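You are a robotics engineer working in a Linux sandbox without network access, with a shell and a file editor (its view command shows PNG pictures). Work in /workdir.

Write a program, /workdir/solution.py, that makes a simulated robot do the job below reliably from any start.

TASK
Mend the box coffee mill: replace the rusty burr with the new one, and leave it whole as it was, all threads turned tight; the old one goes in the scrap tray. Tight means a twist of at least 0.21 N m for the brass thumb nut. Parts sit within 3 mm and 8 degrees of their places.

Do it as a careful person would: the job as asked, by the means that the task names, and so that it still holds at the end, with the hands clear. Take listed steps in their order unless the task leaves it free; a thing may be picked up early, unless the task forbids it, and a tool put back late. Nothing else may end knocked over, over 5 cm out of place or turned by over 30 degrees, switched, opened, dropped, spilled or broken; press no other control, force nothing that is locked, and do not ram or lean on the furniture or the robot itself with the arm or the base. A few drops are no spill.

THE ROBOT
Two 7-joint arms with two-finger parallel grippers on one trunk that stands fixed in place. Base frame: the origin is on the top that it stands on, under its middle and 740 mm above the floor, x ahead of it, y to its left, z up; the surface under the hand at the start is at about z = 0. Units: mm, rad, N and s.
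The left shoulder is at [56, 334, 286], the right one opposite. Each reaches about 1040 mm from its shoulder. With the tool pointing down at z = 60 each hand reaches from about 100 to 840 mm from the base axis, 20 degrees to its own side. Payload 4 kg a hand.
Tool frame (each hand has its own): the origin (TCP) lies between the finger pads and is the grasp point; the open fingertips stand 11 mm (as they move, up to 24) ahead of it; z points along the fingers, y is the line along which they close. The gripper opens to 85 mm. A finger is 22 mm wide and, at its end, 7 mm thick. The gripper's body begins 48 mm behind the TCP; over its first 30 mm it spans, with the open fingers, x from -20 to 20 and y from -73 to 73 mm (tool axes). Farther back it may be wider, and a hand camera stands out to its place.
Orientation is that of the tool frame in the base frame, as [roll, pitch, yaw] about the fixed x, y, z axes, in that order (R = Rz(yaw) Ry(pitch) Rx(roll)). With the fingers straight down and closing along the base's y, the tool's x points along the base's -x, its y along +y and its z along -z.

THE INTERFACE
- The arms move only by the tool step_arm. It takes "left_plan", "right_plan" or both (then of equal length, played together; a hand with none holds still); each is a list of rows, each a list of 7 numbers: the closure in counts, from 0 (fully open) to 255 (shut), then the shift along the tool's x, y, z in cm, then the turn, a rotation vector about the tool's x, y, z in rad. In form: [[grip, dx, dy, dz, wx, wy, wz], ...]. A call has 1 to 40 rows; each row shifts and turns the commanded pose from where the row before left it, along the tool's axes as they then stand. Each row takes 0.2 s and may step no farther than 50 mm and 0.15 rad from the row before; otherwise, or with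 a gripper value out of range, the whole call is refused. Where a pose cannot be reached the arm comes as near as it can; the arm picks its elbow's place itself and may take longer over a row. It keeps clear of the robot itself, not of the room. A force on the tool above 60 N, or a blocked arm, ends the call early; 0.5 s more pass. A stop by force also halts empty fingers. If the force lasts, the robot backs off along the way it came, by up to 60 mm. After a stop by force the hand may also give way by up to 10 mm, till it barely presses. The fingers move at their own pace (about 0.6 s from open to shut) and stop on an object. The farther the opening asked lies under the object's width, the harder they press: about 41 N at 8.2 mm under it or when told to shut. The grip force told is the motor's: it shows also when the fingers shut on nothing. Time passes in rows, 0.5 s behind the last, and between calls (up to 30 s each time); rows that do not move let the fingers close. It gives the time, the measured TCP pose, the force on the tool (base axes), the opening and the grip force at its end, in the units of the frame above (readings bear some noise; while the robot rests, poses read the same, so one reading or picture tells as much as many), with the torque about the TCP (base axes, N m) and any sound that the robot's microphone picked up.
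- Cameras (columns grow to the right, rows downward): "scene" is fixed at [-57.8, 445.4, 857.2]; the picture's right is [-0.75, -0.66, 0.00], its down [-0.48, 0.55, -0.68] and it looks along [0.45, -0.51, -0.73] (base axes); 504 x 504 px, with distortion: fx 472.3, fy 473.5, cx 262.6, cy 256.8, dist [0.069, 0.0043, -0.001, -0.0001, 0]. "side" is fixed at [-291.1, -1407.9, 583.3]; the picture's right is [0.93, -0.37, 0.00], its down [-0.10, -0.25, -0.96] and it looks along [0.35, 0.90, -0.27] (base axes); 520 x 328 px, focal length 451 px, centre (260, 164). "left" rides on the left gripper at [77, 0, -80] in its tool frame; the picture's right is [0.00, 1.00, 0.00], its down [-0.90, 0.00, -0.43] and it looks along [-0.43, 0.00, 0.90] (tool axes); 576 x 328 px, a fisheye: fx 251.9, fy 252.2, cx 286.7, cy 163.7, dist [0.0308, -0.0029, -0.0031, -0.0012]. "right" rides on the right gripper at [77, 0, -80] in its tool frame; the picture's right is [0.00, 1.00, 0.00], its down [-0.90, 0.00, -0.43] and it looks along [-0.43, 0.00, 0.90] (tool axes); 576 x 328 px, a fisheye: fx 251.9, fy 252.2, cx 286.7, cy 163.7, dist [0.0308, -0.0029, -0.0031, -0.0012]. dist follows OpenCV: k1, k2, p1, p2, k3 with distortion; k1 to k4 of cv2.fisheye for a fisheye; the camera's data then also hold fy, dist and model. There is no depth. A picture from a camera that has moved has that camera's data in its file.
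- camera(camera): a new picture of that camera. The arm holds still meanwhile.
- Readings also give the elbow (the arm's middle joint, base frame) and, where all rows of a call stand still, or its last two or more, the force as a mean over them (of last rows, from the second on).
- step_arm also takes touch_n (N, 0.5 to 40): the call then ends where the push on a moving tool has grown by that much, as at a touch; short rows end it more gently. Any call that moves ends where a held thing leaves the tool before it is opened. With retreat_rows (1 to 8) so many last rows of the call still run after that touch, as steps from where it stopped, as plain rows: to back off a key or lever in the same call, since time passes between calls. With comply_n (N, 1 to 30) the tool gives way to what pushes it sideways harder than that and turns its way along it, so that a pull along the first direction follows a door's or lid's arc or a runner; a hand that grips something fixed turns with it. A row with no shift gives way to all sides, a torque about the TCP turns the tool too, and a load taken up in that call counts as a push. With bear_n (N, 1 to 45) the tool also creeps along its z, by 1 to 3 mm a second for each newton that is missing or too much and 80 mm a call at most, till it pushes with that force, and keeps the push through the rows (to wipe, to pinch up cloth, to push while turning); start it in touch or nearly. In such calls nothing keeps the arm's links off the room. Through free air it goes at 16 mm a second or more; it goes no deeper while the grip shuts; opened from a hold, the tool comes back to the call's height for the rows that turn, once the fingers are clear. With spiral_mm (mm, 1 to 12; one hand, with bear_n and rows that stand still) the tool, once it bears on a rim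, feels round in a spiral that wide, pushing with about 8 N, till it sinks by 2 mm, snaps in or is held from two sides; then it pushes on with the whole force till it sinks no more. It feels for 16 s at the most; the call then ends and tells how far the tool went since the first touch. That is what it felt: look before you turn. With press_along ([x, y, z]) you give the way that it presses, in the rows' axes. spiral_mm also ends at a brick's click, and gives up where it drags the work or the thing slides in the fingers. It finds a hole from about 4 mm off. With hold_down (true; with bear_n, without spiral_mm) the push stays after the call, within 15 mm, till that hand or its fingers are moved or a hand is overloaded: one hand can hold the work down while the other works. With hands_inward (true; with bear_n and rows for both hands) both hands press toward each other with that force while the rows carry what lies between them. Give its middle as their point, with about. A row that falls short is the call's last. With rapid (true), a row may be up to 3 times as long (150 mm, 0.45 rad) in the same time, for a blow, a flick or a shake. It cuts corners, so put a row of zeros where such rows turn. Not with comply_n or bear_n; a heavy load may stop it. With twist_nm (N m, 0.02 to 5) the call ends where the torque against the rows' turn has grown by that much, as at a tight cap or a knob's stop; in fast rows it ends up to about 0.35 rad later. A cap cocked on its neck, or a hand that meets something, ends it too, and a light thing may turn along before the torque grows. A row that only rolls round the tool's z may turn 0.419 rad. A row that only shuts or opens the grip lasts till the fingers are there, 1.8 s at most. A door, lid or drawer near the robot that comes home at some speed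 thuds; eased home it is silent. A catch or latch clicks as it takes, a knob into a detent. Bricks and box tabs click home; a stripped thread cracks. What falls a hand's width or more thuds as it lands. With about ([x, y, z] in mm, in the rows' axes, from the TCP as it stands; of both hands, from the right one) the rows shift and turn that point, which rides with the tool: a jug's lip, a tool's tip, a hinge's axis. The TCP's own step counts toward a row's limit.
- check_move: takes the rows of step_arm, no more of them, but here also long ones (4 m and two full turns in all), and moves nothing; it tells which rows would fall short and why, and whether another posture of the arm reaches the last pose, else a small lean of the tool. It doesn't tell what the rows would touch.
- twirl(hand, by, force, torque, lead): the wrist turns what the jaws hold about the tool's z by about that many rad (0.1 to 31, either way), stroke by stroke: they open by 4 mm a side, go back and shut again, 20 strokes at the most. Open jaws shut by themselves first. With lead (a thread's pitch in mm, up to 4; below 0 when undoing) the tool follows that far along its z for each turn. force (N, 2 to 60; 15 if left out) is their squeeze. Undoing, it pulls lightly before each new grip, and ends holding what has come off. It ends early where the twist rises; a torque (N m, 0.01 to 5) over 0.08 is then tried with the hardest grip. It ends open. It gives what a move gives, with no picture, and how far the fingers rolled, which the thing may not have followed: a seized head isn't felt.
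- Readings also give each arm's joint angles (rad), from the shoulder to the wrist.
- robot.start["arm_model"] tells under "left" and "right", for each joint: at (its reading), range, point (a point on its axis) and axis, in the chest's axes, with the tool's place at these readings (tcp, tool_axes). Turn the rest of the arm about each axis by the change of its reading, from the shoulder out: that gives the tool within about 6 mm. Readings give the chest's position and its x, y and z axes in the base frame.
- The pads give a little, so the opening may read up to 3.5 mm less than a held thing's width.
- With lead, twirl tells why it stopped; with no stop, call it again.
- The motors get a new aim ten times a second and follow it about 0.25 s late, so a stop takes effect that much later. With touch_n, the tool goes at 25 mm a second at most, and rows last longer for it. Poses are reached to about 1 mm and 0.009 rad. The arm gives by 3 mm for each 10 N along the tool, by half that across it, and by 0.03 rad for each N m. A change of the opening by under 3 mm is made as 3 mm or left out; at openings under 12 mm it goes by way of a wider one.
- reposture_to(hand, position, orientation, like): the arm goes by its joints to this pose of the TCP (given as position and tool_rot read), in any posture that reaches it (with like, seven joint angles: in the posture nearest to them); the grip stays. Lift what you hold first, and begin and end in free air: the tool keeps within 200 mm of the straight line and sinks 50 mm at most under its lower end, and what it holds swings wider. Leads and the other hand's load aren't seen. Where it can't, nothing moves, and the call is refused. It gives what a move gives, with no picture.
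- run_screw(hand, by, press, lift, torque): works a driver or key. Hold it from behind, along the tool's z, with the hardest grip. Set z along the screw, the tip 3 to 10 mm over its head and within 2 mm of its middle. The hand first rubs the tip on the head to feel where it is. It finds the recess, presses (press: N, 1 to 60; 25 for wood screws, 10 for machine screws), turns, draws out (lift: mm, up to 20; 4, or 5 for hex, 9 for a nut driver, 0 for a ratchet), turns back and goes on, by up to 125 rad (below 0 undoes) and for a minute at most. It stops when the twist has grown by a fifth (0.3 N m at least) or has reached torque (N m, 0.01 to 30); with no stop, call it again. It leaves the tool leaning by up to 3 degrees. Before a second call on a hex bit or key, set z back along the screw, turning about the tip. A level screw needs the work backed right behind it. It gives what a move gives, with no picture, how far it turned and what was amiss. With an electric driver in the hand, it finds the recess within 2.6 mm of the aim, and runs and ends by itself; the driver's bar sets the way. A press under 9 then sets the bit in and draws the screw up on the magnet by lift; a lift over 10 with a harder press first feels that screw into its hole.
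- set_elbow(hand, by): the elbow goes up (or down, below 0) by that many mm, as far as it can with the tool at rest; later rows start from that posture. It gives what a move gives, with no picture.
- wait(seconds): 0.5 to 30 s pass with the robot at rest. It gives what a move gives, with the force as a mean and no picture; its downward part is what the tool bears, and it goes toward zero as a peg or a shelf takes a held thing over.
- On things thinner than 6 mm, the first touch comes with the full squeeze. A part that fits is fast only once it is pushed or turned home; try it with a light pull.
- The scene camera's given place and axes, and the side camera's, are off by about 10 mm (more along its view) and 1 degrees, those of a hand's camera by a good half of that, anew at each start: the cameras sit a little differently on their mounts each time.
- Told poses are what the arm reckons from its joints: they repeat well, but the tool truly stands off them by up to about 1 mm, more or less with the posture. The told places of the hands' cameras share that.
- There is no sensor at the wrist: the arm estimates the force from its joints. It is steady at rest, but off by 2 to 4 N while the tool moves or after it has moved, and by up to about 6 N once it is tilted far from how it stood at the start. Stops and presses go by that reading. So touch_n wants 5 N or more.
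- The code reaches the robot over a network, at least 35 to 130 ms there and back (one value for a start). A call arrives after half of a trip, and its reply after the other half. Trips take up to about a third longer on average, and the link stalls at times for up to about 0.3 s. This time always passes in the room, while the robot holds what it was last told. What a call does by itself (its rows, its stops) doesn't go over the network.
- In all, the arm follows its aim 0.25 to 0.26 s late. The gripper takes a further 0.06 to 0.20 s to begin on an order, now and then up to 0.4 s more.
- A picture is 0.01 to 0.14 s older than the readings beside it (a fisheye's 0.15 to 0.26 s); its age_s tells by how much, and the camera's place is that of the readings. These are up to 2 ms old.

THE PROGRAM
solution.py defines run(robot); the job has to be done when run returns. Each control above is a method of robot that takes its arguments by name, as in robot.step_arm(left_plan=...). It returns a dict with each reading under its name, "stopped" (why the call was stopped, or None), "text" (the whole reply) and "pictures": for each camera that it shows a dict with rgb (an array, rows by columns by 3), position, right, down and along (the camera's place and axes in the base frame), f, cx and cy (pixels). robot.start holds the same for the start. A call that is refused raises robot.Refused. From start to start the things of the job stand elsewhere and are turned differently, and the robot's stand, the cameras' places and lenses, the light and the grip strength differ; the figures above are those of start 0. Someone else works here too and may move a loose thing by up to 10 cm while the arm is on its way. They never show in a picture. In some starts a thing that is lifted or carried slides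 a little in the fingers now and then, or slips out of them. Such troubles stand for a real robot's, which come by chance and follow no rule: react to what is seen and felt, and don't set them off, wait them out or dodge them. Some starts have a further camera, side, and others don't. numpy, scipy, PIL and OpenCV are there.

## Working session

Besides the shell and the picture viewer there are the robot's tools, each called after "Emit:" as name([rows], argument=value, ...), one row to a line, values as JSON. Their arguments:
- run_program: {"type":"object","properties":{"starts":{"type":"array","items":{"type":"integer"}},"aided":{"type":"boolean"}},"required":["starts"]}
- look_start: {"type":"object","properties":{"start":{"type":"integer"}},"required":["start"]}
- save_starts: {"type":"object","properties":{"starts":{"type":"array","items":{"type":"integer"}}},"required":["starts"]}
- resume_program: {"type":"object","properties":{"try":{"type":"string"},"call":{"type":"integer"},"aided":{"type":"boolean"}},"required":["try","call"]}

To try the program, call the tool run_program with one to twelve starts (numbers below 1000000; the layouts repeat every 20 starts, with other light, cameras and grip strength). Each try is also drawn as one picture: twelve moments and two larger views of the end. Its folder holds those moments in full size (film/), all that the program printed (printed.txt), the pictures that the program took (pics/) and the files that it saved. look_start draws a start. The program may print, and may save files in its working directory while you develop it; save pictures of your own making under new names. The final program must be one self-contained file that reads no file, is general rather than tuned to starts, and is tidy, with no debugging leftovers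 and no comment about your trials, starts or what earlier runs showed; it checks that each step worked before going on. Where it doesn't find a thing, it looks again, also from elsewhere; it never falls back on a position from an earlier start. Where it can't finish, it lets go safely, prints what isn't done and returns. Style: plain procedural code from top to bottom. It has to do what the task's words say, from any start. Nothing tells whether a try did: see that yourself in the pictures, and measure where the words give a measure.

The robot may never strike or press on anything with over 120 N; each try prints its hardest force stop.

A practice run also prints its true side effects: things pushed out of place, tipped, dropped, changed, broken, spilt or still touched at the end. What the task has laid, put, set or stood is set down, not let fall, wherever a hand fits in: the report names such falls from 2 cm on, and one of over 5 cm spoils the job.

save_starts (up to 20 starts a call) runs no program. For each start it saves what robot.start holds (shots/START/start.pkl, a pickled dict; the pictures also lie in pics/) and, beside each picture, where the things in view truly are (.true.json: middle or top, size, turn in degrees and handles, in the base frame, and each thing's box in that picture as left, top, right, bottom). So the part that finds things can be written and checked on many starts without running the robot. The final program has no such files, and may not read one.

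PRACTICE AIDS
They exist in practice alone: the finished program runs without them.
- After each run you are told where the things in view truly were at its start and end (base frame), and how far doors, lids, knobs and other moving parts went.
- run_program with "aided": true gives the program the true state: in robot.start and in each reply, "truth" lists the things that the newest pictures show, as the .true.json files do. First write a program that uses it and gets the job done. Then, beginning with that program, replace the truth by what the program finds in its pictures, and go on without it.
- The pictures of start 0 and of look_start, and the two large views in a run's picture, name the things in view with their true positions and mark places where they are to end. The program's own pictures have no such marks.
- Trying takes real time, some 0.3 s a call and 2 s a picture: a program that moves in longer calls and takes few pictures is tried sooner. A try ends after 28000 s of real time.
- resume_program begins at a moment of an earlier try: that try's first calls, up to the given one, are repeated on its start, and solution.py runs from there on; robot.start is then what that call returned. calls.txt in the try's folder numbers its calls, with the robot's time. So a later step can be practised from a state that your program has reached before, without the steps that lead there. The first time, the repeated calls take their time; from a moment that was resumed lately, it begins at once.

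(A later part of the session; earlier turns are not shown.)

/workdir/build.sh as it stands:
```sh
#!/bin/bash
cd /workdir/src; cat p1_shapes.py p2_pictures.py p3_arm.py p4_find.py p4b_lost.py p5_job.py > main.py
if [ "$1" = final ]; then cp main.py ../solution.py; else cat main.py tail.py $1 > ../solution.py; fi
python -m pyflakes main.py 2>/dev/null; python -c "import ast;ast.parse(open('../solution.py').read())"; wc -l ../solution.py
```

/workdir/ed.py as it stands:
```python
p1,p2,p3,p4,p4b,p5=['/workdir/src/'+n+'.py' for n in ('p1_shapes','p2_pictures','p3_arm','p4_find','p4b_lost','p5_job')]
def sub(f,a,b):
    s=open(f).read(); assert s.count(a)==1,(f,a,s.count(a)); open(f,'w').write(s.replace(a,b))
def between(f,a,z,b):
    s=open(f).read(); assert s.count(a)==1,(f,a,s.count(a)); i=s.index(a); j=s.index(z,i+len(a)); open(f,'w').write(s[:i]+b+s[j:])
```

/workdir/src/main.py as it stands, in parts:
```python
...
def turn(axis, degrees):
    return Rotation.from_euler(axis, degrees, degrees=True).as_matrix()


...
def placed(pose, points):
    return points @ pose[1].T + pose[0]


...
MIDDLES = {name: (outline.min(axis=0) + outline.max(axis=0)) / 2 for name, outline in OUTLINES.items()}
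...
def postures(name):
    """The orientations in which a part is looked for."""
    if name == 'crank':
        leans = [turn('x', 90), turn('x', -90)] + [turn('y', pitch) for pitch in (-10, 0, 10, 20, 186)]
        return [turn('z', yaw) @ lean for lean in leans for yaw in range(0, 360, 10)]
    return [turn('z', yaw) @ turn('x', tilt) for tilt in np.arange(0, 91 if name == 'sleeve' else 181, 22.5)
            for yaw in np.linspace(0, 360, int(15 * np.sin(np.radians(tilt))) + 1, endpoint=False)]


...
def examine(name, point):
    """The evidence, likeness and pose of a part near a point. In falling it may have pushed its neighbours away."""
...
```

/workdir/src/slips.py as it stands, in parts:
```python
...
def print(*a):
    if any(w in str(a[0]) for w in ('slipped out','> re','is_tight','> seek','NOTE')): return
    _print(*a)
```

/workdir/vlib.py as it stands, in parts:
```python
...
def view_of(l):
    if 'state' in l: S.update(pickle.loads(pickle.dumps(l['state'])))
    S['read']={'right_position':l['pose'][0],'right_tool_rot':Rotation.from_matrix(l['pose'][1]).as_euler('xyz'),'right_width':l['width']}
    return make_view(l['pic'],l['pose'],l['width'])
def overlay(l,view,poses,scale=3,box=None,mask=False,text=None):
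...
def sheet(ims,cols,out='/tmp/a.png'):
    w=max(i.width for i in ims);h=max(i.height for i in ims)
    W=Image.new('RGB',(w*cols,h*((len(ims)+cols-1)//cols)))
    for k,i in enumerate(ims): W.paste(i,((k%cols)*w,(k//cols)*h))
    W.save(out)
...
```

```bash
cd /workdir && cat src/p3_arm.py src/p4_find.py
```

```text
# ---------------------------------------------------------------- the arm

SHOULDER = np.array([60.0, -335.0, 286.0])
LEFT_SHOULDER = SHOULDER * [1, -1, 1]
UPPER_ARM, FOREARM, HAND = 421.0, 314.0, 310.0
STILL = [0.0] * 6


class Slipped(Exception):
    """The held part has left the fingers."""


class Stuck(Exception):
    """The job cannot go on."""


def tool_axes(yaw, lean):
    """Fingers down, turned by yaw about the vertical and leaning so that the camera comes over them."""
    return turn('z', yaw) @ np.diag([-1.0, 1, -1]) @ turn('y', lean)


def tool_pose(hand='right'):
    position, angles = S['read'][hand + '_position'], S['read'][hand + '_tool_rot']
    return np.array(position), Rotation.from_euler('xyz', angles).as_matrix()


def held_pose(tool=None):
    position, axes = tool or tool_pose()
    return position + axes @ S['grasp'][0], axes @ S['grasp'][1]


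def send(rows, **options):
    """Play rows and keep track of the commanded pose. Tells whether they ran to their end."""
    closure = int(np.clip(round((85.2 - S['opening']) * 3), 0, 255))
    plan = [[closure, *map(float, row)] for row in rows]
    reply = S['read'] = S['robot'].step_arm(right_plan=plan, **options)
    (position, axes), swing = S['aim'], 0.0
    for row in rows:
        turned = axes @ Rotation.from_rotvec(row[3:]).as_matrix()
        swing += wrap(heading(turned[:, 1]) - heading(axes[:, 1]))
        position, axes = position + axes @ row[:3] * 10, turned
    whole = not reply['stopped'] and 'out of reach' not in reply['text']
    if whole and 'bear_n' not in options:
        S['aim'] = position, axes
    else:
        S['aim'], S['fixes'] = tool_pose(), 0
    midway = S['yaw'] + swing / 2
    S['yaw'] = midway + wrap(heading(S['aim'][1][:, 1]) - 90 - midway)
    S['lean'] = np.degrees(np.arctan2(S['aim'][1][2, 0], -S['aim'][1][2, 2]))
    if S['held'] and reply['right_width'] < S['held_width'] - 3:
        S['at'][S['held']], S['held'] = held_pose(), None
        raise Slipped()
    return whole


def trim_aim():
    """In free air, average the measured poses into the reckoned commanded one, which drifts at each stop."""
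    (position, axes), (measured, measured_axes) = S['aim'], tool_pose()
    S['fixes'] += 1
    gain = 1.0 if np.linalg.norm(measured - position) > 2 else max(1 / (S['fixes'] + 0.5), 0.2)
    twist = Rotation.from_matrix(axes.T @ measured_axes).as_rotvec()
    S['aim'] = position + gain * (measured - position), axes @ Rotation.from_rotvec(gain * twist).as_matrix()


def stations(start, goal, pace):
    """The (position, yaw, lean) after each row of a straight move at so many mm a row."""
    length, angle = np.linalg.norm(goal[0] - start[0]), np.hypot(goal[1] - start[1], goal[2] - start[2])
    count = int(max(length / pace, angle / 7.5)) + 1
    return [[a + (b - a) * (i + 1) / count for a, b in zip(start, goal)] for i in range(count)]


def move(*legs, **options):
    """Go along legs of (position, yaw, lean, mm a row) and come to rest. Tells whether it got there."""
    (position, axes), rows = S['aim'], []
    start = position, S['yaw'], S['lean']
    askew = Rotation.from_matrix(axes.T @ tool_axes(*start[1:])).as_rotvec()
    if np.linalg.norm(askew) > 0.04:  # a stop may leave the tool tipped sideways
        rows, axes = [[0, 0, 0, *askew / 4]] * 4, tool_axes(*start[1:])
    for *goal, pace in legs:
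        for point, yaw, lean in stations(start, goal, pace):
            turned = tool_axes(yaw, lean)
            rows.append([*axes.T @ (point - position) / 10, *Rotation.from_matrix(axes.T @ turned).as_rotvec()])
            position, axes = point, turned
        start = goal
    rows.append(STILL)
    whole = all(send(rows[i:i + 40], **options) for i in range(0, len(rows), 40))
    if whole and not options:
        trim_aim()
    return whole


def straight(position, pace, **options):
    return move((position, S['yaw'], S['lean'], pace), **options)


def roll(radians, **options):
    count = int(abs(radians) / 0.41) + 1
    return send([[0, 0, 0, 0, 0, radians / count]] * count, **options)


def set_opening(opening):
    S['opening'] = opening
    send([STILL])
    return S['read']['right_width']


def look():
    picture = S['robot'].camera(camera='right')['pictures']['right']
    return make_view(picture, tool_pose(), S['read']['right_width'])


def park_left_arm():
    position, axes = tool_pose('left')
    way = np.array([350.0, 580, 400]) - position
    count = int(np.linalg.norm(way) / 45) + 1
    S['read'] = S['robot'].step_arm(left_plan=[[0, *map(float, axes.T @ way / count / 10), 0, 0, 0]] * count)


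# ---------------------------------------------------------------- room to move

def things(*but):
    return [(SHAPES[name], pose) for name, pose in S['at'].items() if name not in but]


@lru_cache
def hand_points(opening):
    """Points on the hand at this opening, in the tool frame."""
    points = [all_edges(finger_shape(opening), spacing=4)[0]]
    for solid in HAND_BODY:
        ticks = [np.linspace(-half, half, int(half / (6 + solid['half'].min() / 4)) + 2) for half in solid['half']]
        points.append(placed(solid['pose'], np.stack(np.meshgrid(*ticks), axis=-1).reshape(-1, 3)))
    return np.vstack(points)


def room(points, *but):
    """How far the points keep from the known things and from whatever stands behind the board."""
    behind = np.maximum(S['far_edge'] + 10 + 0.3 * points[:, 2] - points[:, 0], points[:, 2] - 290).min()
    near = [(shape, pose, points[np.linalg.norm(points - pose[0], axis=1) < 200]) for shape, pose in things(*but)]
    return min([behind] + [distance(*entry).min() for entry in near if len(entry[2])])


RISES = (0, 8, 16, 28, 50, 80, 120, 160)


def room_above(points, *but):
    """The room that the points have on their way straight up."""
    return min(room(points + rise * UP, *but) for rise in RISES)


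def hand_room(station, opening, *but, least=-np.inf):
    """The hand's room at a (position, yaw, lean) and straight above it, or the first gap found under the least."""
    shape, axes, gap = finger_shape(opening) + HAND_BODY, tool_axes(*station[1:]), np.inf
    edges = np.vstack([placed(pose, OUTLINES[name]) for name, pose in S['at'].items() if name not in but]
                      or [-1000 * UP])
    for rise in RISES:
        tool = station[0] + rise * UP, axes
        gap = min(gap, room(placed(tool, hand_points(opening)), *but))
        gap = gap if gap < least else min(gap, distance(shape, tool, edges).min())
        if gap < least:
            break
    return gap


def reachable(position, yaw, lean, slack=0):
    """Whether the wrist is within the arm's reach and stays bent, wherever the elbow goes; a straight one may flip."""
    along = tool_axes(yaw, lean)[:, 2]
    wrist = position - HAND * along
    span = np.linalg.norm(wrist - SHOULDER)
    from_body = min(apart(position, [0, 0]) - 130, apart(wrist, [0, 0]) - 150, apart(wrist, LEFT_SHOULDER) - 210)
    if min(span - 280, 712 - span, from_body, 370 - wrist[1]) < -slack:
        return False
    forearm = np.arccos((FOREARM ** 2 + span ** 2 - UPPER_ARM ** 2) / (2 * FOREARM * span))
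    return 10 - slack / 3 < np.degrees(np.arccos(along @ (wrist - SHOULDER) / span) - forearm) < 105


def approachable(position, yaw, lean):
    """Whether the hand can come straight down to a station."""
    return reachable(position, yaw, lean) and reachable(position + 60 * UP, yaw, lean)


def hand_yaws(position, wanted, step=10.0):
    """The yaws that the wrist can take at a position, a step apart, the nearest to the wanted one first."""
    top = min(heading(position - SHOULDER) - 25, 40)
    yaws = wanted + step * np.arange(-36, 37)
    return sorted(yaws[(yaws < top) & (yaws > top - 295)], key=lambda yaw: abs(yaw - wanted))


def tool_at(point, yaw, lean, offset):
    """The (position, yaw, lean) of the tool that brings an offset in its own frame to the point."""
    return point - tool_axes(yaw, lean) @ offset, yaw, lean


def best_yaw(point, yaws, lean, offset, opening, *but):
    """The first of the yaws that is in reach and leaves the hand enough room, else the roomiest."""
    best = -np.inf, None
    for yaw in yaws:
        position = tool_at(point, yaw, lean, offset)[0]
        if approachable(position, yaw, lean):
            gap = hand_room((position, yaw, lean), opening, *but)
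            best = max(best, (min(gap, 8) - 0.04 * abs(yaw - yaws[0]), yaw), key=lambda entry: entry[0])
            if gap > 8:
                break
    if best[1] is None:
        raise Stuck(f'the place {point[:2].round()} is out of reach')
    return best[1]


def ways_across(position, yaw, lean, lowest):
    """Level ways to over a position: straight, turning first or last, upright, or turning where there is room."""
    now = S['aim'][0], S['yaw'], S['lean']
    higher = [lowest + rise for rise in (15, 40, 80, 130, 180, 240) if lowest + rise < 330]
    for z in [lowest] + higher + [z for z in (260, 220, 180) if position[2] < z < now[0][2]]:
        here, there = at_height(now[0], z), at_height(position, z)
        start, end = [now] * int(z < now[0][2]) + [(here, *now[1:])], (there, yaw, lean)
        yield [*start, end]
        yield [*start, (here, yaw, lean), end]
        yield [*start, (there, *now[1:]), end]
        if not S['held'] or z > 200:
            yield [*start, (here, S['yaw'], 0), (there, yaw, 0), end]
        if z > 200:
            middle = at_height(AHEAD, z)
            yield [*start, (middle, S['yaw'], 0), (middle, yaw, 0), end]


def way_is_free(points, way):
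    passed = [station for start, goal in zip(way, way[1:]) for station in stations(start, goal, 20)][:-1]
    return (all(reachable(*station, slack=15) for station in passed)
            and all(room(placed((at, tool_axes(yaw, lean)), points)) > 9 for at, yaw, lean in passed))


def twisted():
    """Whether the arm has wound itself into a posture in which its joints soon come to their ends."""
    joints = S['read']['right_joint angles']
    return joints[0] > 2.3 or joints[1] < -0.5 or joints[5] < 0


def untwist():
    """High over the board, bring the arm back into its plain posture, with the elbow up."""
    straight(at_height(S['aim'][0], 340), 25)
    orientation = Rotation.from_matrix(tool_axes(-90, 0)).as_euler('xyz').tolist()
    for shift in ([0, 0], [100, -100], [100, 100]):
        try:
            S['read'] = S['robot'].reposture_to(hand='right', position=[*(AHEAD[:2] + shift).tolist(), 360.0],
                                                orientation=orientation, like=[0.9, 0.2, 0, 1.5, 0, 1.5, 0.7])
        except S['robot'].Refused:
            continue
        S['aim'], S['fixes'] = tool_pose(), 0
        S.update(yaw=wrap(heading(S['aim'][1][:, 1])) - 90, lean=0.0)
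        return


def travel(position, yaw, lean):
    """Go up, across by the lowest way that is free and in reach, and down."""
    points = hand_points(round(max(S['opening'], S['read']['right_width'])))
    if S['held']:
        points = np.vstack([points, placed(S['grasp'], OUTLINES[S['held']])])
    rising, pace = (15, 35) if S['held'] else (35, 40)
    for attempt in range(3):
        if attempt == 2 or (twisted() and not S['held']):
            untwist()
        lowest = max(S['aim'][0][2], position[2])
        ways = list(ways_across(position, yaw, lean, max(lowest, 230) if attempt else lowest))
        detour = next(way for way in ways if len(way) == 4 and way[0][0][2] > 200)
        way = detour if attempt == 1 else next((way for way in ways if way_is_free(points, way)), detour)
        if move((*way[0], rising), *[(*corner, pace) for corner in way[1:]], (position, yaw, lean, pace)):
            if attempt or S['held'] or not twisted():
                return
        else:
            move((at_height(S['aim'][0], way[0][0][2]), S['yaw'], S['lean'], rising))
            move((*way[0], pace))
    raise Stuck(f'the way to {position.round()} is barred')


# ---------------------------------------------------------------- finding things

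# seat: height of its foot on the mill. width: across the grip. lean, back, up: the tool's lean and the TCP's place
# from the foot; the lean keeps the palm off the shaft. seen: the least likeness that shows it on the shaft.
PARTS = {
    'old burr': dict(seat=66, width=37, lean=44, back=8, up=26.5, seen=0.28),
    'new burr': dict(seat=66, width=37, lean=44, back=8, up=26.5, seen=0.28),
    'ring': dict(seat=66, width=56, lean=44, back=4, up=24.5, seen=0.62),
    'hopper': dict(seat=92, width=80, lean=0, back=0, up=31, seen=0.5),
    'sleeve': dict(seat=102, width=20, lean=0, back=0, up=38, seen=0.45),
    'crank': dict(seat=134, width=22, lean=0, back=0, up=27.5, seen=0.4),
    'nut': dict(seat=148, width=28, lean=0, back=0, up=31, seen=0.4),
}
CAMERA = np.array([77.0, 0, -80])
SEEN = 0.45  # the least likeness that counts as having found a thing


def stack_shape():
    """The mill with the round solids of the parts on its shaft."""
    return SHAPES['mill'] + [{**solid, 'pose': ((S['seats'][name] - BOARD_TOP) * UP, np.eye(3))}
                             for name in S['stack'] for solid in SHAPES[name][:2 if name == 'hopper' else 1]]


def in_hand():
    return [(SHAPES[S['held']], held_pose())] if S['held'] else []


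def on_board(points, margin):
    centre, half, axes = S['board']
    return (abs((points[..., :2] - centre) @ axes) < half - margin).all(axis=-1)


def in_tray(point, margin=0):
    if 'tray' not in S['at']:
        return False
    middle, axes = S['at']['tray']
    return (abs((point - middle) @ axes)[:2] + margin < [52, 42]).all()


def floor_under(point):
    return TRAY_FLOOR if in_tray(point) else BOARD_TOP if on_board(point, 0) else 0.0


def look_down_on(point, height, wanted=None):
    """A picture from straight above the point, or from as near to that as the arm gets, at about this height."""
    point = at_height(point, height)
    S['opening'] = S['opening'] if S['held'] else 85
    for nearer in (0, 40, 80, 140):
        spot = point + nearer * (at_height(AHEAD, height) - point) / (apart(AHEAD, point) + 1)
        try:
            yaw = best_yaw(spot, hand_yaws(spot, S['yaw'] if wanted is None else wanted, 15), 25, CAMERA, 85)
            travel(*tool_at(spot, yaw, 25, CAMERA))
            break
        except Stuck:
            continue
    return look()


def opened(view, mask, size):
    """The clear part of a mask, without specks and slivers under so many pixels."""
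    clear = (mask & (view['clear'] > 0)).astype(np.uint8)
    return cv2.morphologyEx(clear, cv2.MORPH_OPEN, np.ones((size, size), np.uint8))


def patches(view, mask, z):
    """The middles of the mask's patches, taken to lie at height z, with their areas; the largest first."""
    _, _, stats, middles = cv2.connectedComponentsWithStats(opened(view, mask, 3))
    points = unproject(view, middles[1:], z)
    areas = stats[1:, cv2.CC_STAT_AREA] * (np.linalg.norm(points - eye_of(view), axis=1) / view['focal'][0]) ** 2
    return [(points[i], areas[i]) for i in np.argsort(-areas) if areas[i] > 60]


def red(view):
    return ((view['redness'] > 1.0) & (view['blueness'] > 0.1)) | ((view['redness'] > 0.7) & (view['blueness'] > 0.25))


def strangers(view):
    """The places on the board where the picture shows something that the known things don't explain."""
    ground = unproject(view, view['pixels'], BOARD_TOP)
    odd = ~view['green'] & ~red(view) & on_board(ground, 6)
    odd &= np.linalg.norm(ground - eye_of(view), axis=2) < 1.9 * eye_of(view)[2]
    for shape, pose in things() + in_hand():
        odd &= ~covered(view, shape, pose, 4)
    return [point for point, _ in patches(view, odd, 25)]


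def find_board(view):
    outlines = cv2.findContours(opened(view, view['green'], 5), cv2.RETR_EXTERNAL, cv2.CHAIN_APPROX_NONE)[0]
    if not outlines or max(map(cv2.contourArea, outlines)) < 5000:
        return False
    points = unproject(view, max(outlines, key=cv2.contourArea)[:, 0], BOARD_TOP)[:, :2]
    centre, size, yaw = box = cv2.minAreaRect(points.astype(np.float32))
    S['board'] = np.array(centre), np.array(size) / 2, turn('z', yaw)[:2, :2]
    S['far_edge'] = S['board_edge'] = cv2.boxPoints(box)[:, 0].max()
    return True


def set_mill(pose):
    """Note where the mill stands, and with it the parts on its shaft."""
    before = S['at'].get('mill', pose)
    yaw = heading(before[1][:, 0])
    swing = wrap(heading(pose[1][:, 0]) - yaw, 90)
    S['at']['mill'] = at_height(pose[0], BOARD_TOP), turn('z', yaw + swing)
    for name in S['stack']:
        foot, axes = S['at'].get(name, (S['seats'][name] * UP, pose[1]))
        S['at'][name] = at_height(pose[0], foot[2]), turn('z', swing) @ axes


def spot_mill(view):
    """Look for the mill all over a picture."""
    over_board = on_board(unproject(view, view['pixels'], 40), 0)
    for point, area in patches(view, ~view['green'] & ~red(view) & over_board, 50)[:3]:
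        if area > 4000:
            guess = at_height(point, BOARD_TOP), np.eye(3)
            score, pose = search(view, stack_shape(), guess, 55, range(0, 90, 10), in_hand())
            if score > SEEN:
                set_mill(pose)
                return True
    return False


def spot_tray(view):
    """Look for the tray all over a picture."""
    for point, area in patches(view, red(view) & on_board(unproject(view, view['pixels'], 20), -60), 20)[:2]:
        if area > 2500:
            guess = at_height(point, BOARD_TOP), np.eye(3)
            score, pose = search(view, SHAPES['tray'], guess, 35, range(0, 180, 10), in_hand())
            if score > 0.3:
                S['at']['tray'] = at_height(pose[0], BOARD_TOP), pose[1]
                return True
    return False


def overviews():
    """Pictures from high up, always from the same places along the board."""
    for y, yaw in ((-20, 0), (-200, -90), (150, -90), (0, -180)):
        yield look_down_on(np.array([AHEAD[0], y, 0]), 420, yaw)


def seek(spot, name):
    if not spot(look_down_on(S['at'][name][0], 420)) and not any(spot(view) for view in overviews()):
        raise Stuck(f'the {name} is not to be seen')


def check_mill(view):
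    """Bring the mill's pose up to date from a near picture. Tells whether it still stood where it was thought to."""
    before = S['at']['mill']
    score, pose = search(view, stack_shape(), before, 15, (0,), in_hand())
    if S['held'] and score > 0.25 and apart(pose[0], before[0]) < 3:
        return True
    if score > SEEN:
        set_mill(pose)
    else:
        seek(spot_mill, 'mill')
    return score > SEEN and apart(pose[0], before[0]) < 6


def spins(name):
    """The turns about its axis at which a part looks different."""
    return {'crank': range(-180, 180, 8), 'hopper': range(-60, 60, 6)}.get(name, (0,))


def check_on_shaft(view, name, axes):
    """Measure a part at its seat on the shaft. Tells whether it is there."""
    (middle, mill_axes), seat = S['at']['mill'], S['seats'][name]
    others = [(SHAPES[other], S['at'][other]) for other in ('mill', *S['stack']) if other != name]
    guess = at_height(middle, seat), turn('z', heading(axes[:, 0]))
    score, (foot, axes) = search(view, SHAPES[name], guess, 3 if name == 'ring' else 0, spins(name), others)
    if score < PARTS[name]['seen'] or apart(foot, middle) > 6:
        return False
    S['at'][name] = at_height(foot if name == 'ring' else middle, seat), turn('z', heading(axes[:, 0]))
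    if len(spins(name)) > 1:
        S['headings'].setdefault(name, heading(axes[:, 0]) - heading(mill_axes[:, 0]))
    return True


def stands_out(view, shape, pose, others):
    """Whether a shape covers other colours than the board's and the tray's, and has those around it."""
    floor, clear = view['green'] | red(view), view['clear'] > 0
    body = covered(view, shape, pose, 0) & clear
    rim = covered(view, shape, pose, 6) & ~covered(view, shape, pose, 3) & clear
    for other in others:
        rim &= ~covered(view, *other, 0)
    return (~floor)[body].sum() > 0.2 * body.sum() and floor[rim].sum() >= 0.4 * rim.sum()


def overlaps(name, pose, other):
    """Whether a part at this pose would be sunk into another thing."""
    place = S['at'][other]
    depths = (distance(SHAPES[other], place, placed(pose, CORES[name])),
              distance(SHAPES[name], pose, placed(place, CORES[other])))
    return (np.concatenate(depths) < -3).any()


def may_be(view, name, pose):
    """Whether a match can be this part: it isn't sunk into another thing, and a burr has its own colour."""
    if any(overlaps(name, pose, other) for other in S['at'] if other != name):
        return False
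    body = covered(view, SHAPES[name], pose, 0) & (view['clear'] > 0)
    if 'burr' not in name or not body.any():
        return True
    redness = np.median(view['redness'][body])
    return redness > 0.45 if name == 'old burr' else redness < 0.7


def recognise(view, name, guess, radius):
    """Measure a part that stands on the board or in the tray near a guessed pose. Tells whether it is there."""
    shape, (foot, axes) = SHAPES[name], guess
    others = [entry for entry in things(name) if apart(entry[1][0], foot) < 160]
    guess = at_height(foot, floor_under(foot)), turn('z', heading(axes[:, 0]))
    score, pose = search(view, shape, guess, radius, spins(name), others)
    if score < SEEN or not may_be(view, name, pose) or not stands_out(view, shape, pose, others):
        return False
    S['at'][name] = at_height(pose[0], floor_under(pose[0])), turn('z', heading(pose[1][:, 0]))
    return True


def calibrate(views):
    """Look at the mill from several sides and fit the camera's mount, so that all views agree."""
    for y, z, yaw, lean in ((-80, 245, 0, 0), (-10, 215, -90, 40), (0, 225, -90, 0), (0, 215, -180, 0)):
        travel(at_height(S['at']['mill'][0], z) + [0, y, 0], yaw, lean)
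        views.append(look())
    found = [search(view, stack_shape(), S['at']['mill'], 25) for view in views]
    if min(score for score, _ in found) < SEEN:
        return False
    set_mill(refine(views, stack_shape(), S['at']['mill'], np.diag([10, 10, 0.5, 0.1, 0.1, 5]),
                    reaches=(6, 5, 4, 4, 3, 3, 2, 2, 2, 1.5, 1.5), hints=[pose for _, pose in found]))
    worst = min(likeness(view, stack_shape(), S['at']['mill']) for view in views)
    return worst > SEEN and check_on_shaft(views[-2], 'crank', np.eye(3))


def survey():
    """Find the board, the mill and its parts, the tray and the new burr."""
    for _ in range(3):
        S['mount'] = np.zeros(6)
        S['overviews'] = list(overviews())
        overview = next((view for view in S['overviews'] if find_board(view) and spot_mill(view)), None)
        if overview is None:
            raise Stuck('the mill is not to be seen')
        if calibrate([overview]):
            break
    else:
        raise Stuck('the pictures of the mill do not agree')
    find_board(overview)
    if not any(spot_tray(view) for view in S['overviews']) and not any(spot_tray(view) for view in overviews()):
        raise Stuck('the tray is not to be seen')
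    if not any(recognise(view, 'new burr', (point, np.eye(3)), 15)
               for view in S['overviews'] for point in strangers(view)[:6]):
        hunt('new burr')
```

```bash
cd /workdir && ./tr 029_start113 "recover\|rescue\|fit_anyhow\|choose_grip\|seize\|stand_up\|free_spot\|lower\|NOTE\|hunt" 80 | cut -c1-220; cat tr; cat t19.py
```

```text
[164|8] lower -0.23 [-1.9, 0.6, 1.1] xy [-1.2 -0.4]
[166|9] recognise nut True 0.84 [388.6 169.6 8. ] tilt 0 h -60
[170|10] check_on_shaft crank True 0.68 [266.3 128.6 134. ] tilt 0 h -89
[175|10] descend True [-0.2 0. -0.7] [-3.3, 1.1, 1.2]
[177|10] seize crank True 21.8 35.8 [-3.6, 0.8, -0.5] yaw -89
[179|10] > touch_down 
[186|10] lower -0.03 [-1.8, 0.9, 1.3] xy [0.1 0.2]
[188|11] recognise crank True 0.8 [315.4 -9.4 8. ] tilt 0 h -119
[194|12] check_on_shaft sleeve True 0.81 [266.8 128.5 102. ] tilt 0 h 91
[198|12] descend True [ 0.3 0.5 -0.3] [-3.2, -0.8, -0.2]
[200|12] seize sleeve True 20.0 36.6 [-3.4, 1.1, -1.0] yaw -90
[204|12] > touch_down 
[209|12] lower -0.44 [-2.6, -0.2, 1.8] xy [0.5 0.2]
[212|13] recognise sleeve True 0.86 [405.8 110. 8. ] tilt 0 h 91
[214|14] check_on_shaft hopper True 0.82 [266.5 128.4 92. ] tilt 0 h 60
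[220|14] descend True [-0. 0.1 0.2] [-3.1, 1.8, -0.4]
[222|14] seize hopper True 79.9 36.9 [-3.4, 1.0, 0.6] yaw -90
[226|14] > touch_down 
[233|14] lower -0.04 [-2.9, -0.3, -0.4] xy [0.1 0.3]
[235|15] recognise hopper True 0.87 [375.5 -54.6 8. ] tilt 0 h 60
[240|16] check_on_shaft ring True 0.97 [266.5 128.1 66. ] tilt 0 h 90
[246|16] descend True [ 0. -0. -0.5] [-2.5, 0.0, -0.1]
[247|16] seize ring True 55.9 35.1 [-2.6, -1.0, 0.3] yaw -60
[252|16] > touch_down 
[259|16] lower -0.11 [-1.1, 1.0, -3.5] xy [0.2 0.5]
[261|17] recognise ring True 0.84 [270.7 306.4 8. ] tilt 0 h 89
[264|18] check_on_shaft old burr True 0.74 [265.7 128.7 66. ] tilt 0 h 91
[270|18] descend True [ 0.2 -0.1 0.5] [-0.5, 0.5, -0.8]
[272|18] seize old burr True 36.6 36.9 [-0.5, -1.2, -0.5] yaw -60
[277|18] > scrap old burr
[284|19] lower 0.7 [0.4, 1.0, -0.1] xy [-0.5 -0.6]
[287|20] recognise old burr True 0.74 [ 305.2 -203.8 12. ] tilt 0 h 100
[287|20] < scrap old burr True
[289|21] recognise new burr True 0.62 [196.6 -47.7 8. ] tilt 0 h 3
[294|21] descend True [-0.7 -0.7 -1.1] [0.5, 1.1, -1.6]
[294|21] seize new burr True 36.6 34.9 [-0.3, 1.0, -1.3] yaw -50
[296|21] > slide_on new burr
[296|22] check_grasp True 0.5 off [0. 0.7 1.2] [196.2 -48. 58.8] tilt 0 h 3
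[296|22] > line_up new burr
[300|23] check_grasp True 0.5 off [0.5 0.1 2.8] [296. 76.3 176.8] tilt 0 h -8
[300|23] < line_up new burr True
[310|23] lower 1.47 [1.0, -2.7, -0.2] xy [ 0.3 -0.3]
[312|24] check_on_shaft new burr True 0.38 [265.5 129.1 66. ] tilt 0 h -9
[312|24] < slide_on new burr True
[316|25] recognise ring True 0.84 [271.2 305.7 8. ] tilt 0 h 88
[320|25] descend True [ 0.5 -0.3 -1. ] [-3.2, 2.0, 0.2]
[321|25] seize ring True 55.9 36.4 [-2.4, 2.0, 0.8] yaw -60
[322|25] > slide_on ring
[322|26] check_grasp True 0.84 off [ 0.1 1.4 -0.4] [271.9 306.5 56.9] tilt 0 h 88
[322|26] > line_up ring
[327|27] check_grasp True 0.79 off [-0. 1.8 -0.5] [296.3 77. 176.2] tilt 0 h 88
[327|27] < line_up ring True
[335|27] lower -1.14 [-1.6, 0.7, -5.0] xy [-0.1 1.5]
[338|28] check_on_shaft ring True 0.91 [265.5 128.8 66. ] tilt 0 h 87
[338|28] < slide_on ring True
[342|29] recognise hopper True 0.87 [375.5 -54.8 8. ] tilt 0 h 60
[348|29] descend True [-0.6 0.1 -1. ] [0.8, 0.1, 0.1]
[349|29] seize hopper True 79.9 35.8 [0.9, 0.8, 1.0] yaw -90
[351|29] > slide_on hopper
[351|30] check_grasp True 0.82 off [1. 0.3 1.6] [376.3 -54.6 59.3] tilt 0 h 61
[351|30] > line_up hopper
[355|31] check_grasp True 0.8 off [0.8 0.3 1.1] [265.2 129. 176.3] tilt 0 h 61
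[355|31] < line_up hopper True
[362|31] lower 0.39 [-0.8, 1.4, -0.5] xy [ 0.4 -0.1]
[364|32] check_on_shaft hopper True 0.84 [265.7 128.7 92. ] tilt 0 h 60
[364|32] < slide_on hopper True
[368|33] recognise sleeve True 0.84 [405.5 110.4 8. ] tilt 0 h 91
[372|33] descend True [ 0.5 -0.3 -0.4] [-1.0, 0.0, 0.0]
[373|33] seize sleeve True 20.0 35.1 [-1.0, 0.8, 0.7] yaw -90
[375|33] > slide_on sleeve
[375|34] check_grasp True 0.76 off [ 0.8 -0.2 -0.3] [406.4 110.2 57.3] tilt 0 h 91
[375|34] > line_up sleeve
[380|35] check_grasp True 0.65 off [ 1.1 -0.4 -0.3] [266.3 128.8 175.9] tilt 0 h 91
[380|35] < line_up sleeve True
[385|35] lower -1.07 [-2.6, 1.3, 2.9] xy [ 0.7 -0.5]
[387|36] check_on_shaft sleeve True 0.75 [265.8 128.5 102. ] tilt 0 h 91
[387|36] < slide_on sleeve True
[391|37] recognise crank True 0.79 [315.5 -9.3 8. ] tilt 0 h -119
[397|37] descend True [-0. -0.3 -0.7] [-0.6, 1.4, 0.6]
[398|37] seize crank True 21.8 37.2 [-1.0, 1.9, 1.4] yaw -119
#!/bin/bash
# tr run_dir from_pattern lines
sed -n "/$2/,\$p" runs/$1/trace.txt | grep -E '^\[[0-9]+\|' | grep -v -E "travel|look_round|> put_down|> approach|< approach|free_spot|spot_tray|> hunt|> pick_up|> set_aside|< set_aside|> rescue|< rescue.*True|check_mill  True|roll  |bear  " | sed 's/np.float64//g; s/np.int64//g; s/array//g; s/  */ /g' | cut -c1-170 | head -${3:-40}
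from vlib import *
L=pickle.load(open('runs/029_start113/log.pkl','rb'))
ims=[overlay(L[i],view_of(L[i]),{},1.2,text=str(i)) for i in (40,41,44,45,48,49)]
sheet(ims,2)
```

```bash
cd /workdir && ./tr 029_start113 "> recover" 70 | cut -c1-200; grep -E "free_spot" runs/029_start113/trace.txt | tail -4
```

```text
[403|38] > recover crank
[407|39] strangers [[337.0, 3.0]]
[421|42] fit_anyhow crank [337.4 2.5 25. ] 380.94 0.71 [336.3 0.1 18.2] tilt 172 h -131 true [None, None]
[421|42] choose_grip crank 1.0 (([345. , 8.7, 35.6]), 20, -15, 22, 36)
[463|42] descend True [-0.3 0.4 -0.3] [-2.3, 1.1, 1.0]
[464|42] seize crank True 21.1 42.7 [-1.8, 0.5, 1.3] yaw 20
[467|42] > stand_up crank
[467|42] > touch_down 
[476|42] lower 0.35 [-2.2, -0.7, 0.1] xy [0.4 0.2]
[483|43] strangers [[297.0, -28.0]]
[497|46] fit_anyhow crank [296.9 -28.3 25. ] 373.08 0.69 [295.8 -30.2 18.8] tilt 172 h -129 true [None, None]
[497|46] choose_grip crank 1.0 (([308.1, -17.9, 37.2]), -130, -30, 22, 36)
[535|46] descend True [0.5 0.1 0.2] [-2.5, 0.9, -0.7]
[536|46] seize crank True 21.5 42.9 [-2.9, 0.7, -0.8] yaw -130
[539|46] > stand_up crank
[539|46] > touch_down 
[547|46] lower -1.31 [-2.0, 2.2, -1.7] xy [0.5 0.3]
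[554|47] strangers [[318.0, -69.0], [332.0, -126.0]]
[568|50] fit_anyhow crank [317.5 -68.8 25. ] 32.95 0.34 [ 339. -113.6 24.9] tilt 83 h 29 true [None, None]
[615|53] recognise old burr True 0.68 [ 306. -204.9 12. ] tilt 0 h 100
[615|53] fit_anyhow crank [ 332.4 -126.3 25. ] 41.44 0.34 [ 340.7 -112.8 25.3] tilt 80 h 31 true [None, None]
[654|54] strangers [[318.0, -69.0], [331.0, -126.0]]
[654|54] changes []
[657|55] strangers [[318.0, -70.0], [334.0, -127.0]]
[657|55] changes []
[661|56] strangers [[318.0, -67.0]]
[661|56] changes []
[665|57] strangers [[319.0, -68.0], [332.0, -125.0]]
[665|57] changes []
[682|60] recognise old burr True 0.74 [ 305.5 -204.4 12. ] tilt 0 h 100
[682|60] fit_anyhow crank [ 305.4 -200.2 23. ] -12.63 0.27 [ 263. -211.3 5.8] tilt 172 h 24 true [None, None]
[730|63] fit_anyhow crank [265.8 128.5 103. ] -65.96 0.12 [307.3 133.2 72.4] tilt 89 h 178 true [None, None]
[762|63] end real 1858
[226|14] free_spot  [374.3 -55.   39.6] -90.0
[252|16] free_spot  [271.9 301.5  32.1] -60.0
[467|42] free_spot  [316.3 -43.6  55.5] -70.0
[539|46] free_spot  [302.2 -75.6  81. ] -70.0
```

```bash
cd /workdir && cat > t20.py <<'EOF'
import vlib
from vlib import *
L=pickle.load(open('runs/029_start113/log.pkl','rb'))
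ims=[]
for idx,pt in (((48,49,50),[317.5,-68.8,25]),((51,52,53),[332.4,-126.3,25])):
    vs=[view_of(L[i]) for i in idx]
    vlib.look_round=lambda p:vs
    t=time.time();r=examine('crank',np.array(pt,float)); print(r[0],r[1],placed(r[2],MIDDLES['crank']),r[2][1],time.time()-t)
    for i,v in zip(idx,vs):
        ims.append(overlay(L[i],v,{'crank':r[2]},1.5,text=str(i)))
sheet(ims,2)
EOF
OMP_NUM_THREADS=1 python t20.py
```

```text
32.79752331832367 0.33700169046075684 [ 338.99 -113.59   24.83] [[-0.46 -0.16  0.87]
 [ 0.88  0.04  0.47]
 [-0.11  0.99  0.12]] 45.09320950508118
39.99555149651587 0.34249326679405134 [ 340.72 -112.74   25.12] [[-0.48 -0.22  0.85]
 [ 0.86  0.04  0.5 ]
 [-0.14  0.98  0.17]] 30.46225881576538
```

View /tmp/a.png

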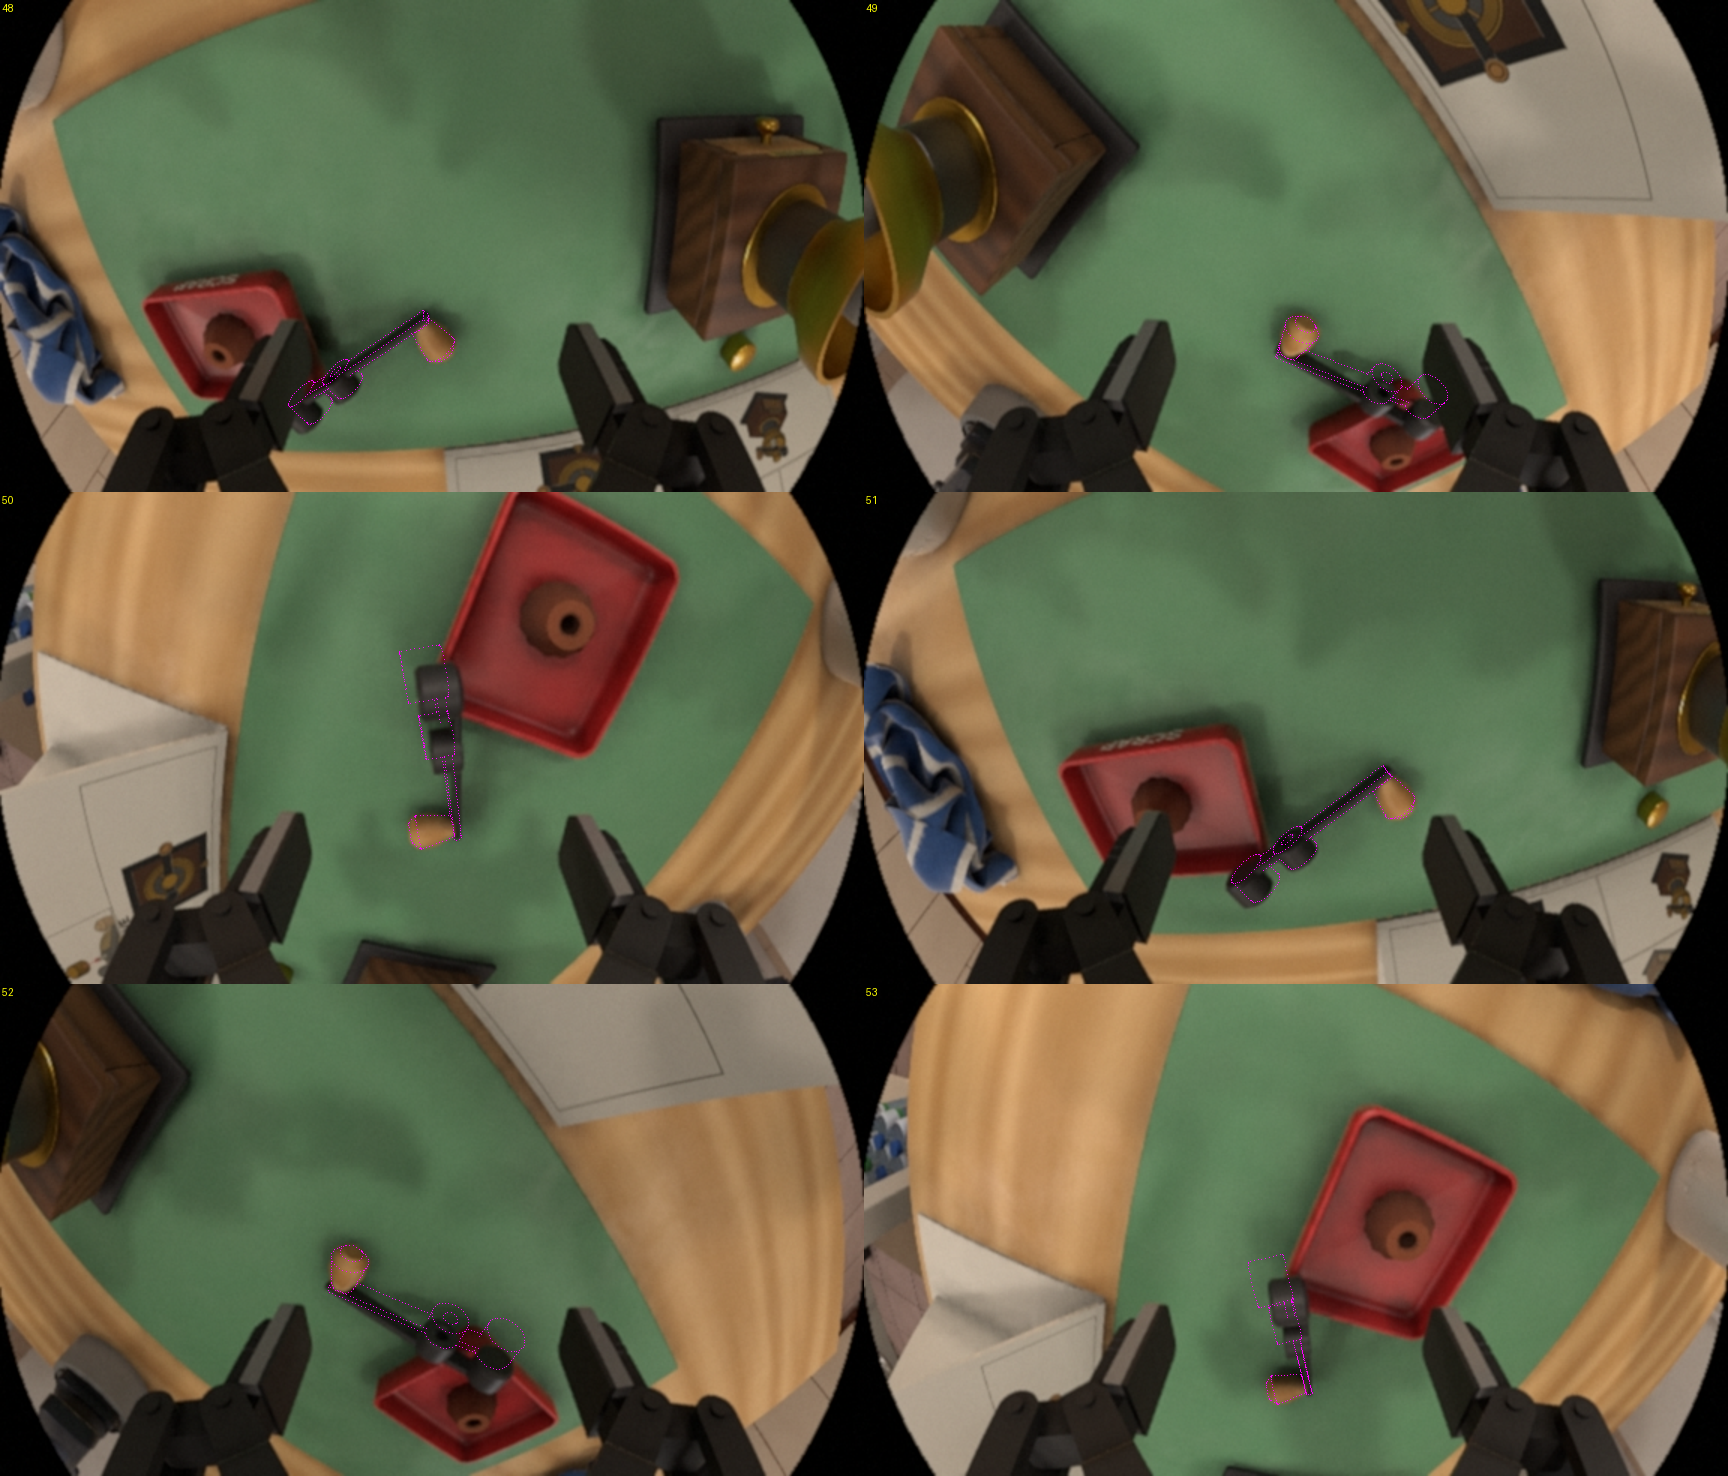

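```bash
cd /workdir && cp -r src bak/src_029 && cat > e.py <<'EOF'
from ed import *
sub(p4b,"""        leans = [turn('x', 90), turn('x', -90)] + [turn('y', pitch) for pitch in (-10, 0, 10, 20, 186)]
""","""        leans = [turn('y', pitch) @ turn('x', side) for pitch in (-16, 0, 18) for side in (-90, 90)]
        leans += [turn('y', pitch) for pitch in (-10, 0, 10, 20, 168, 186, 204)]
""")
EOF
python e.py && ./build.sh && OMP_NUM_THREADS=1 python t20.py
```

```text
1848 ../solution.py
259.6105776947453 0.616017953146682 [ 335.31 -112.96   31.49] [[-0.39 -0.21  0.9 ]
 [ 0.88  0.21  0.43]
 [-0.28  0.95  0.11]] 60.80312991142273
277.077063241475 0.620421465874565 [ 335.65 -112.7    31.65] [[-0.39 -0.27  0.88]
 [ 0.88  0.18  0.44]
 [-0.28  0.95  0.16]] 51.157692670822144
```

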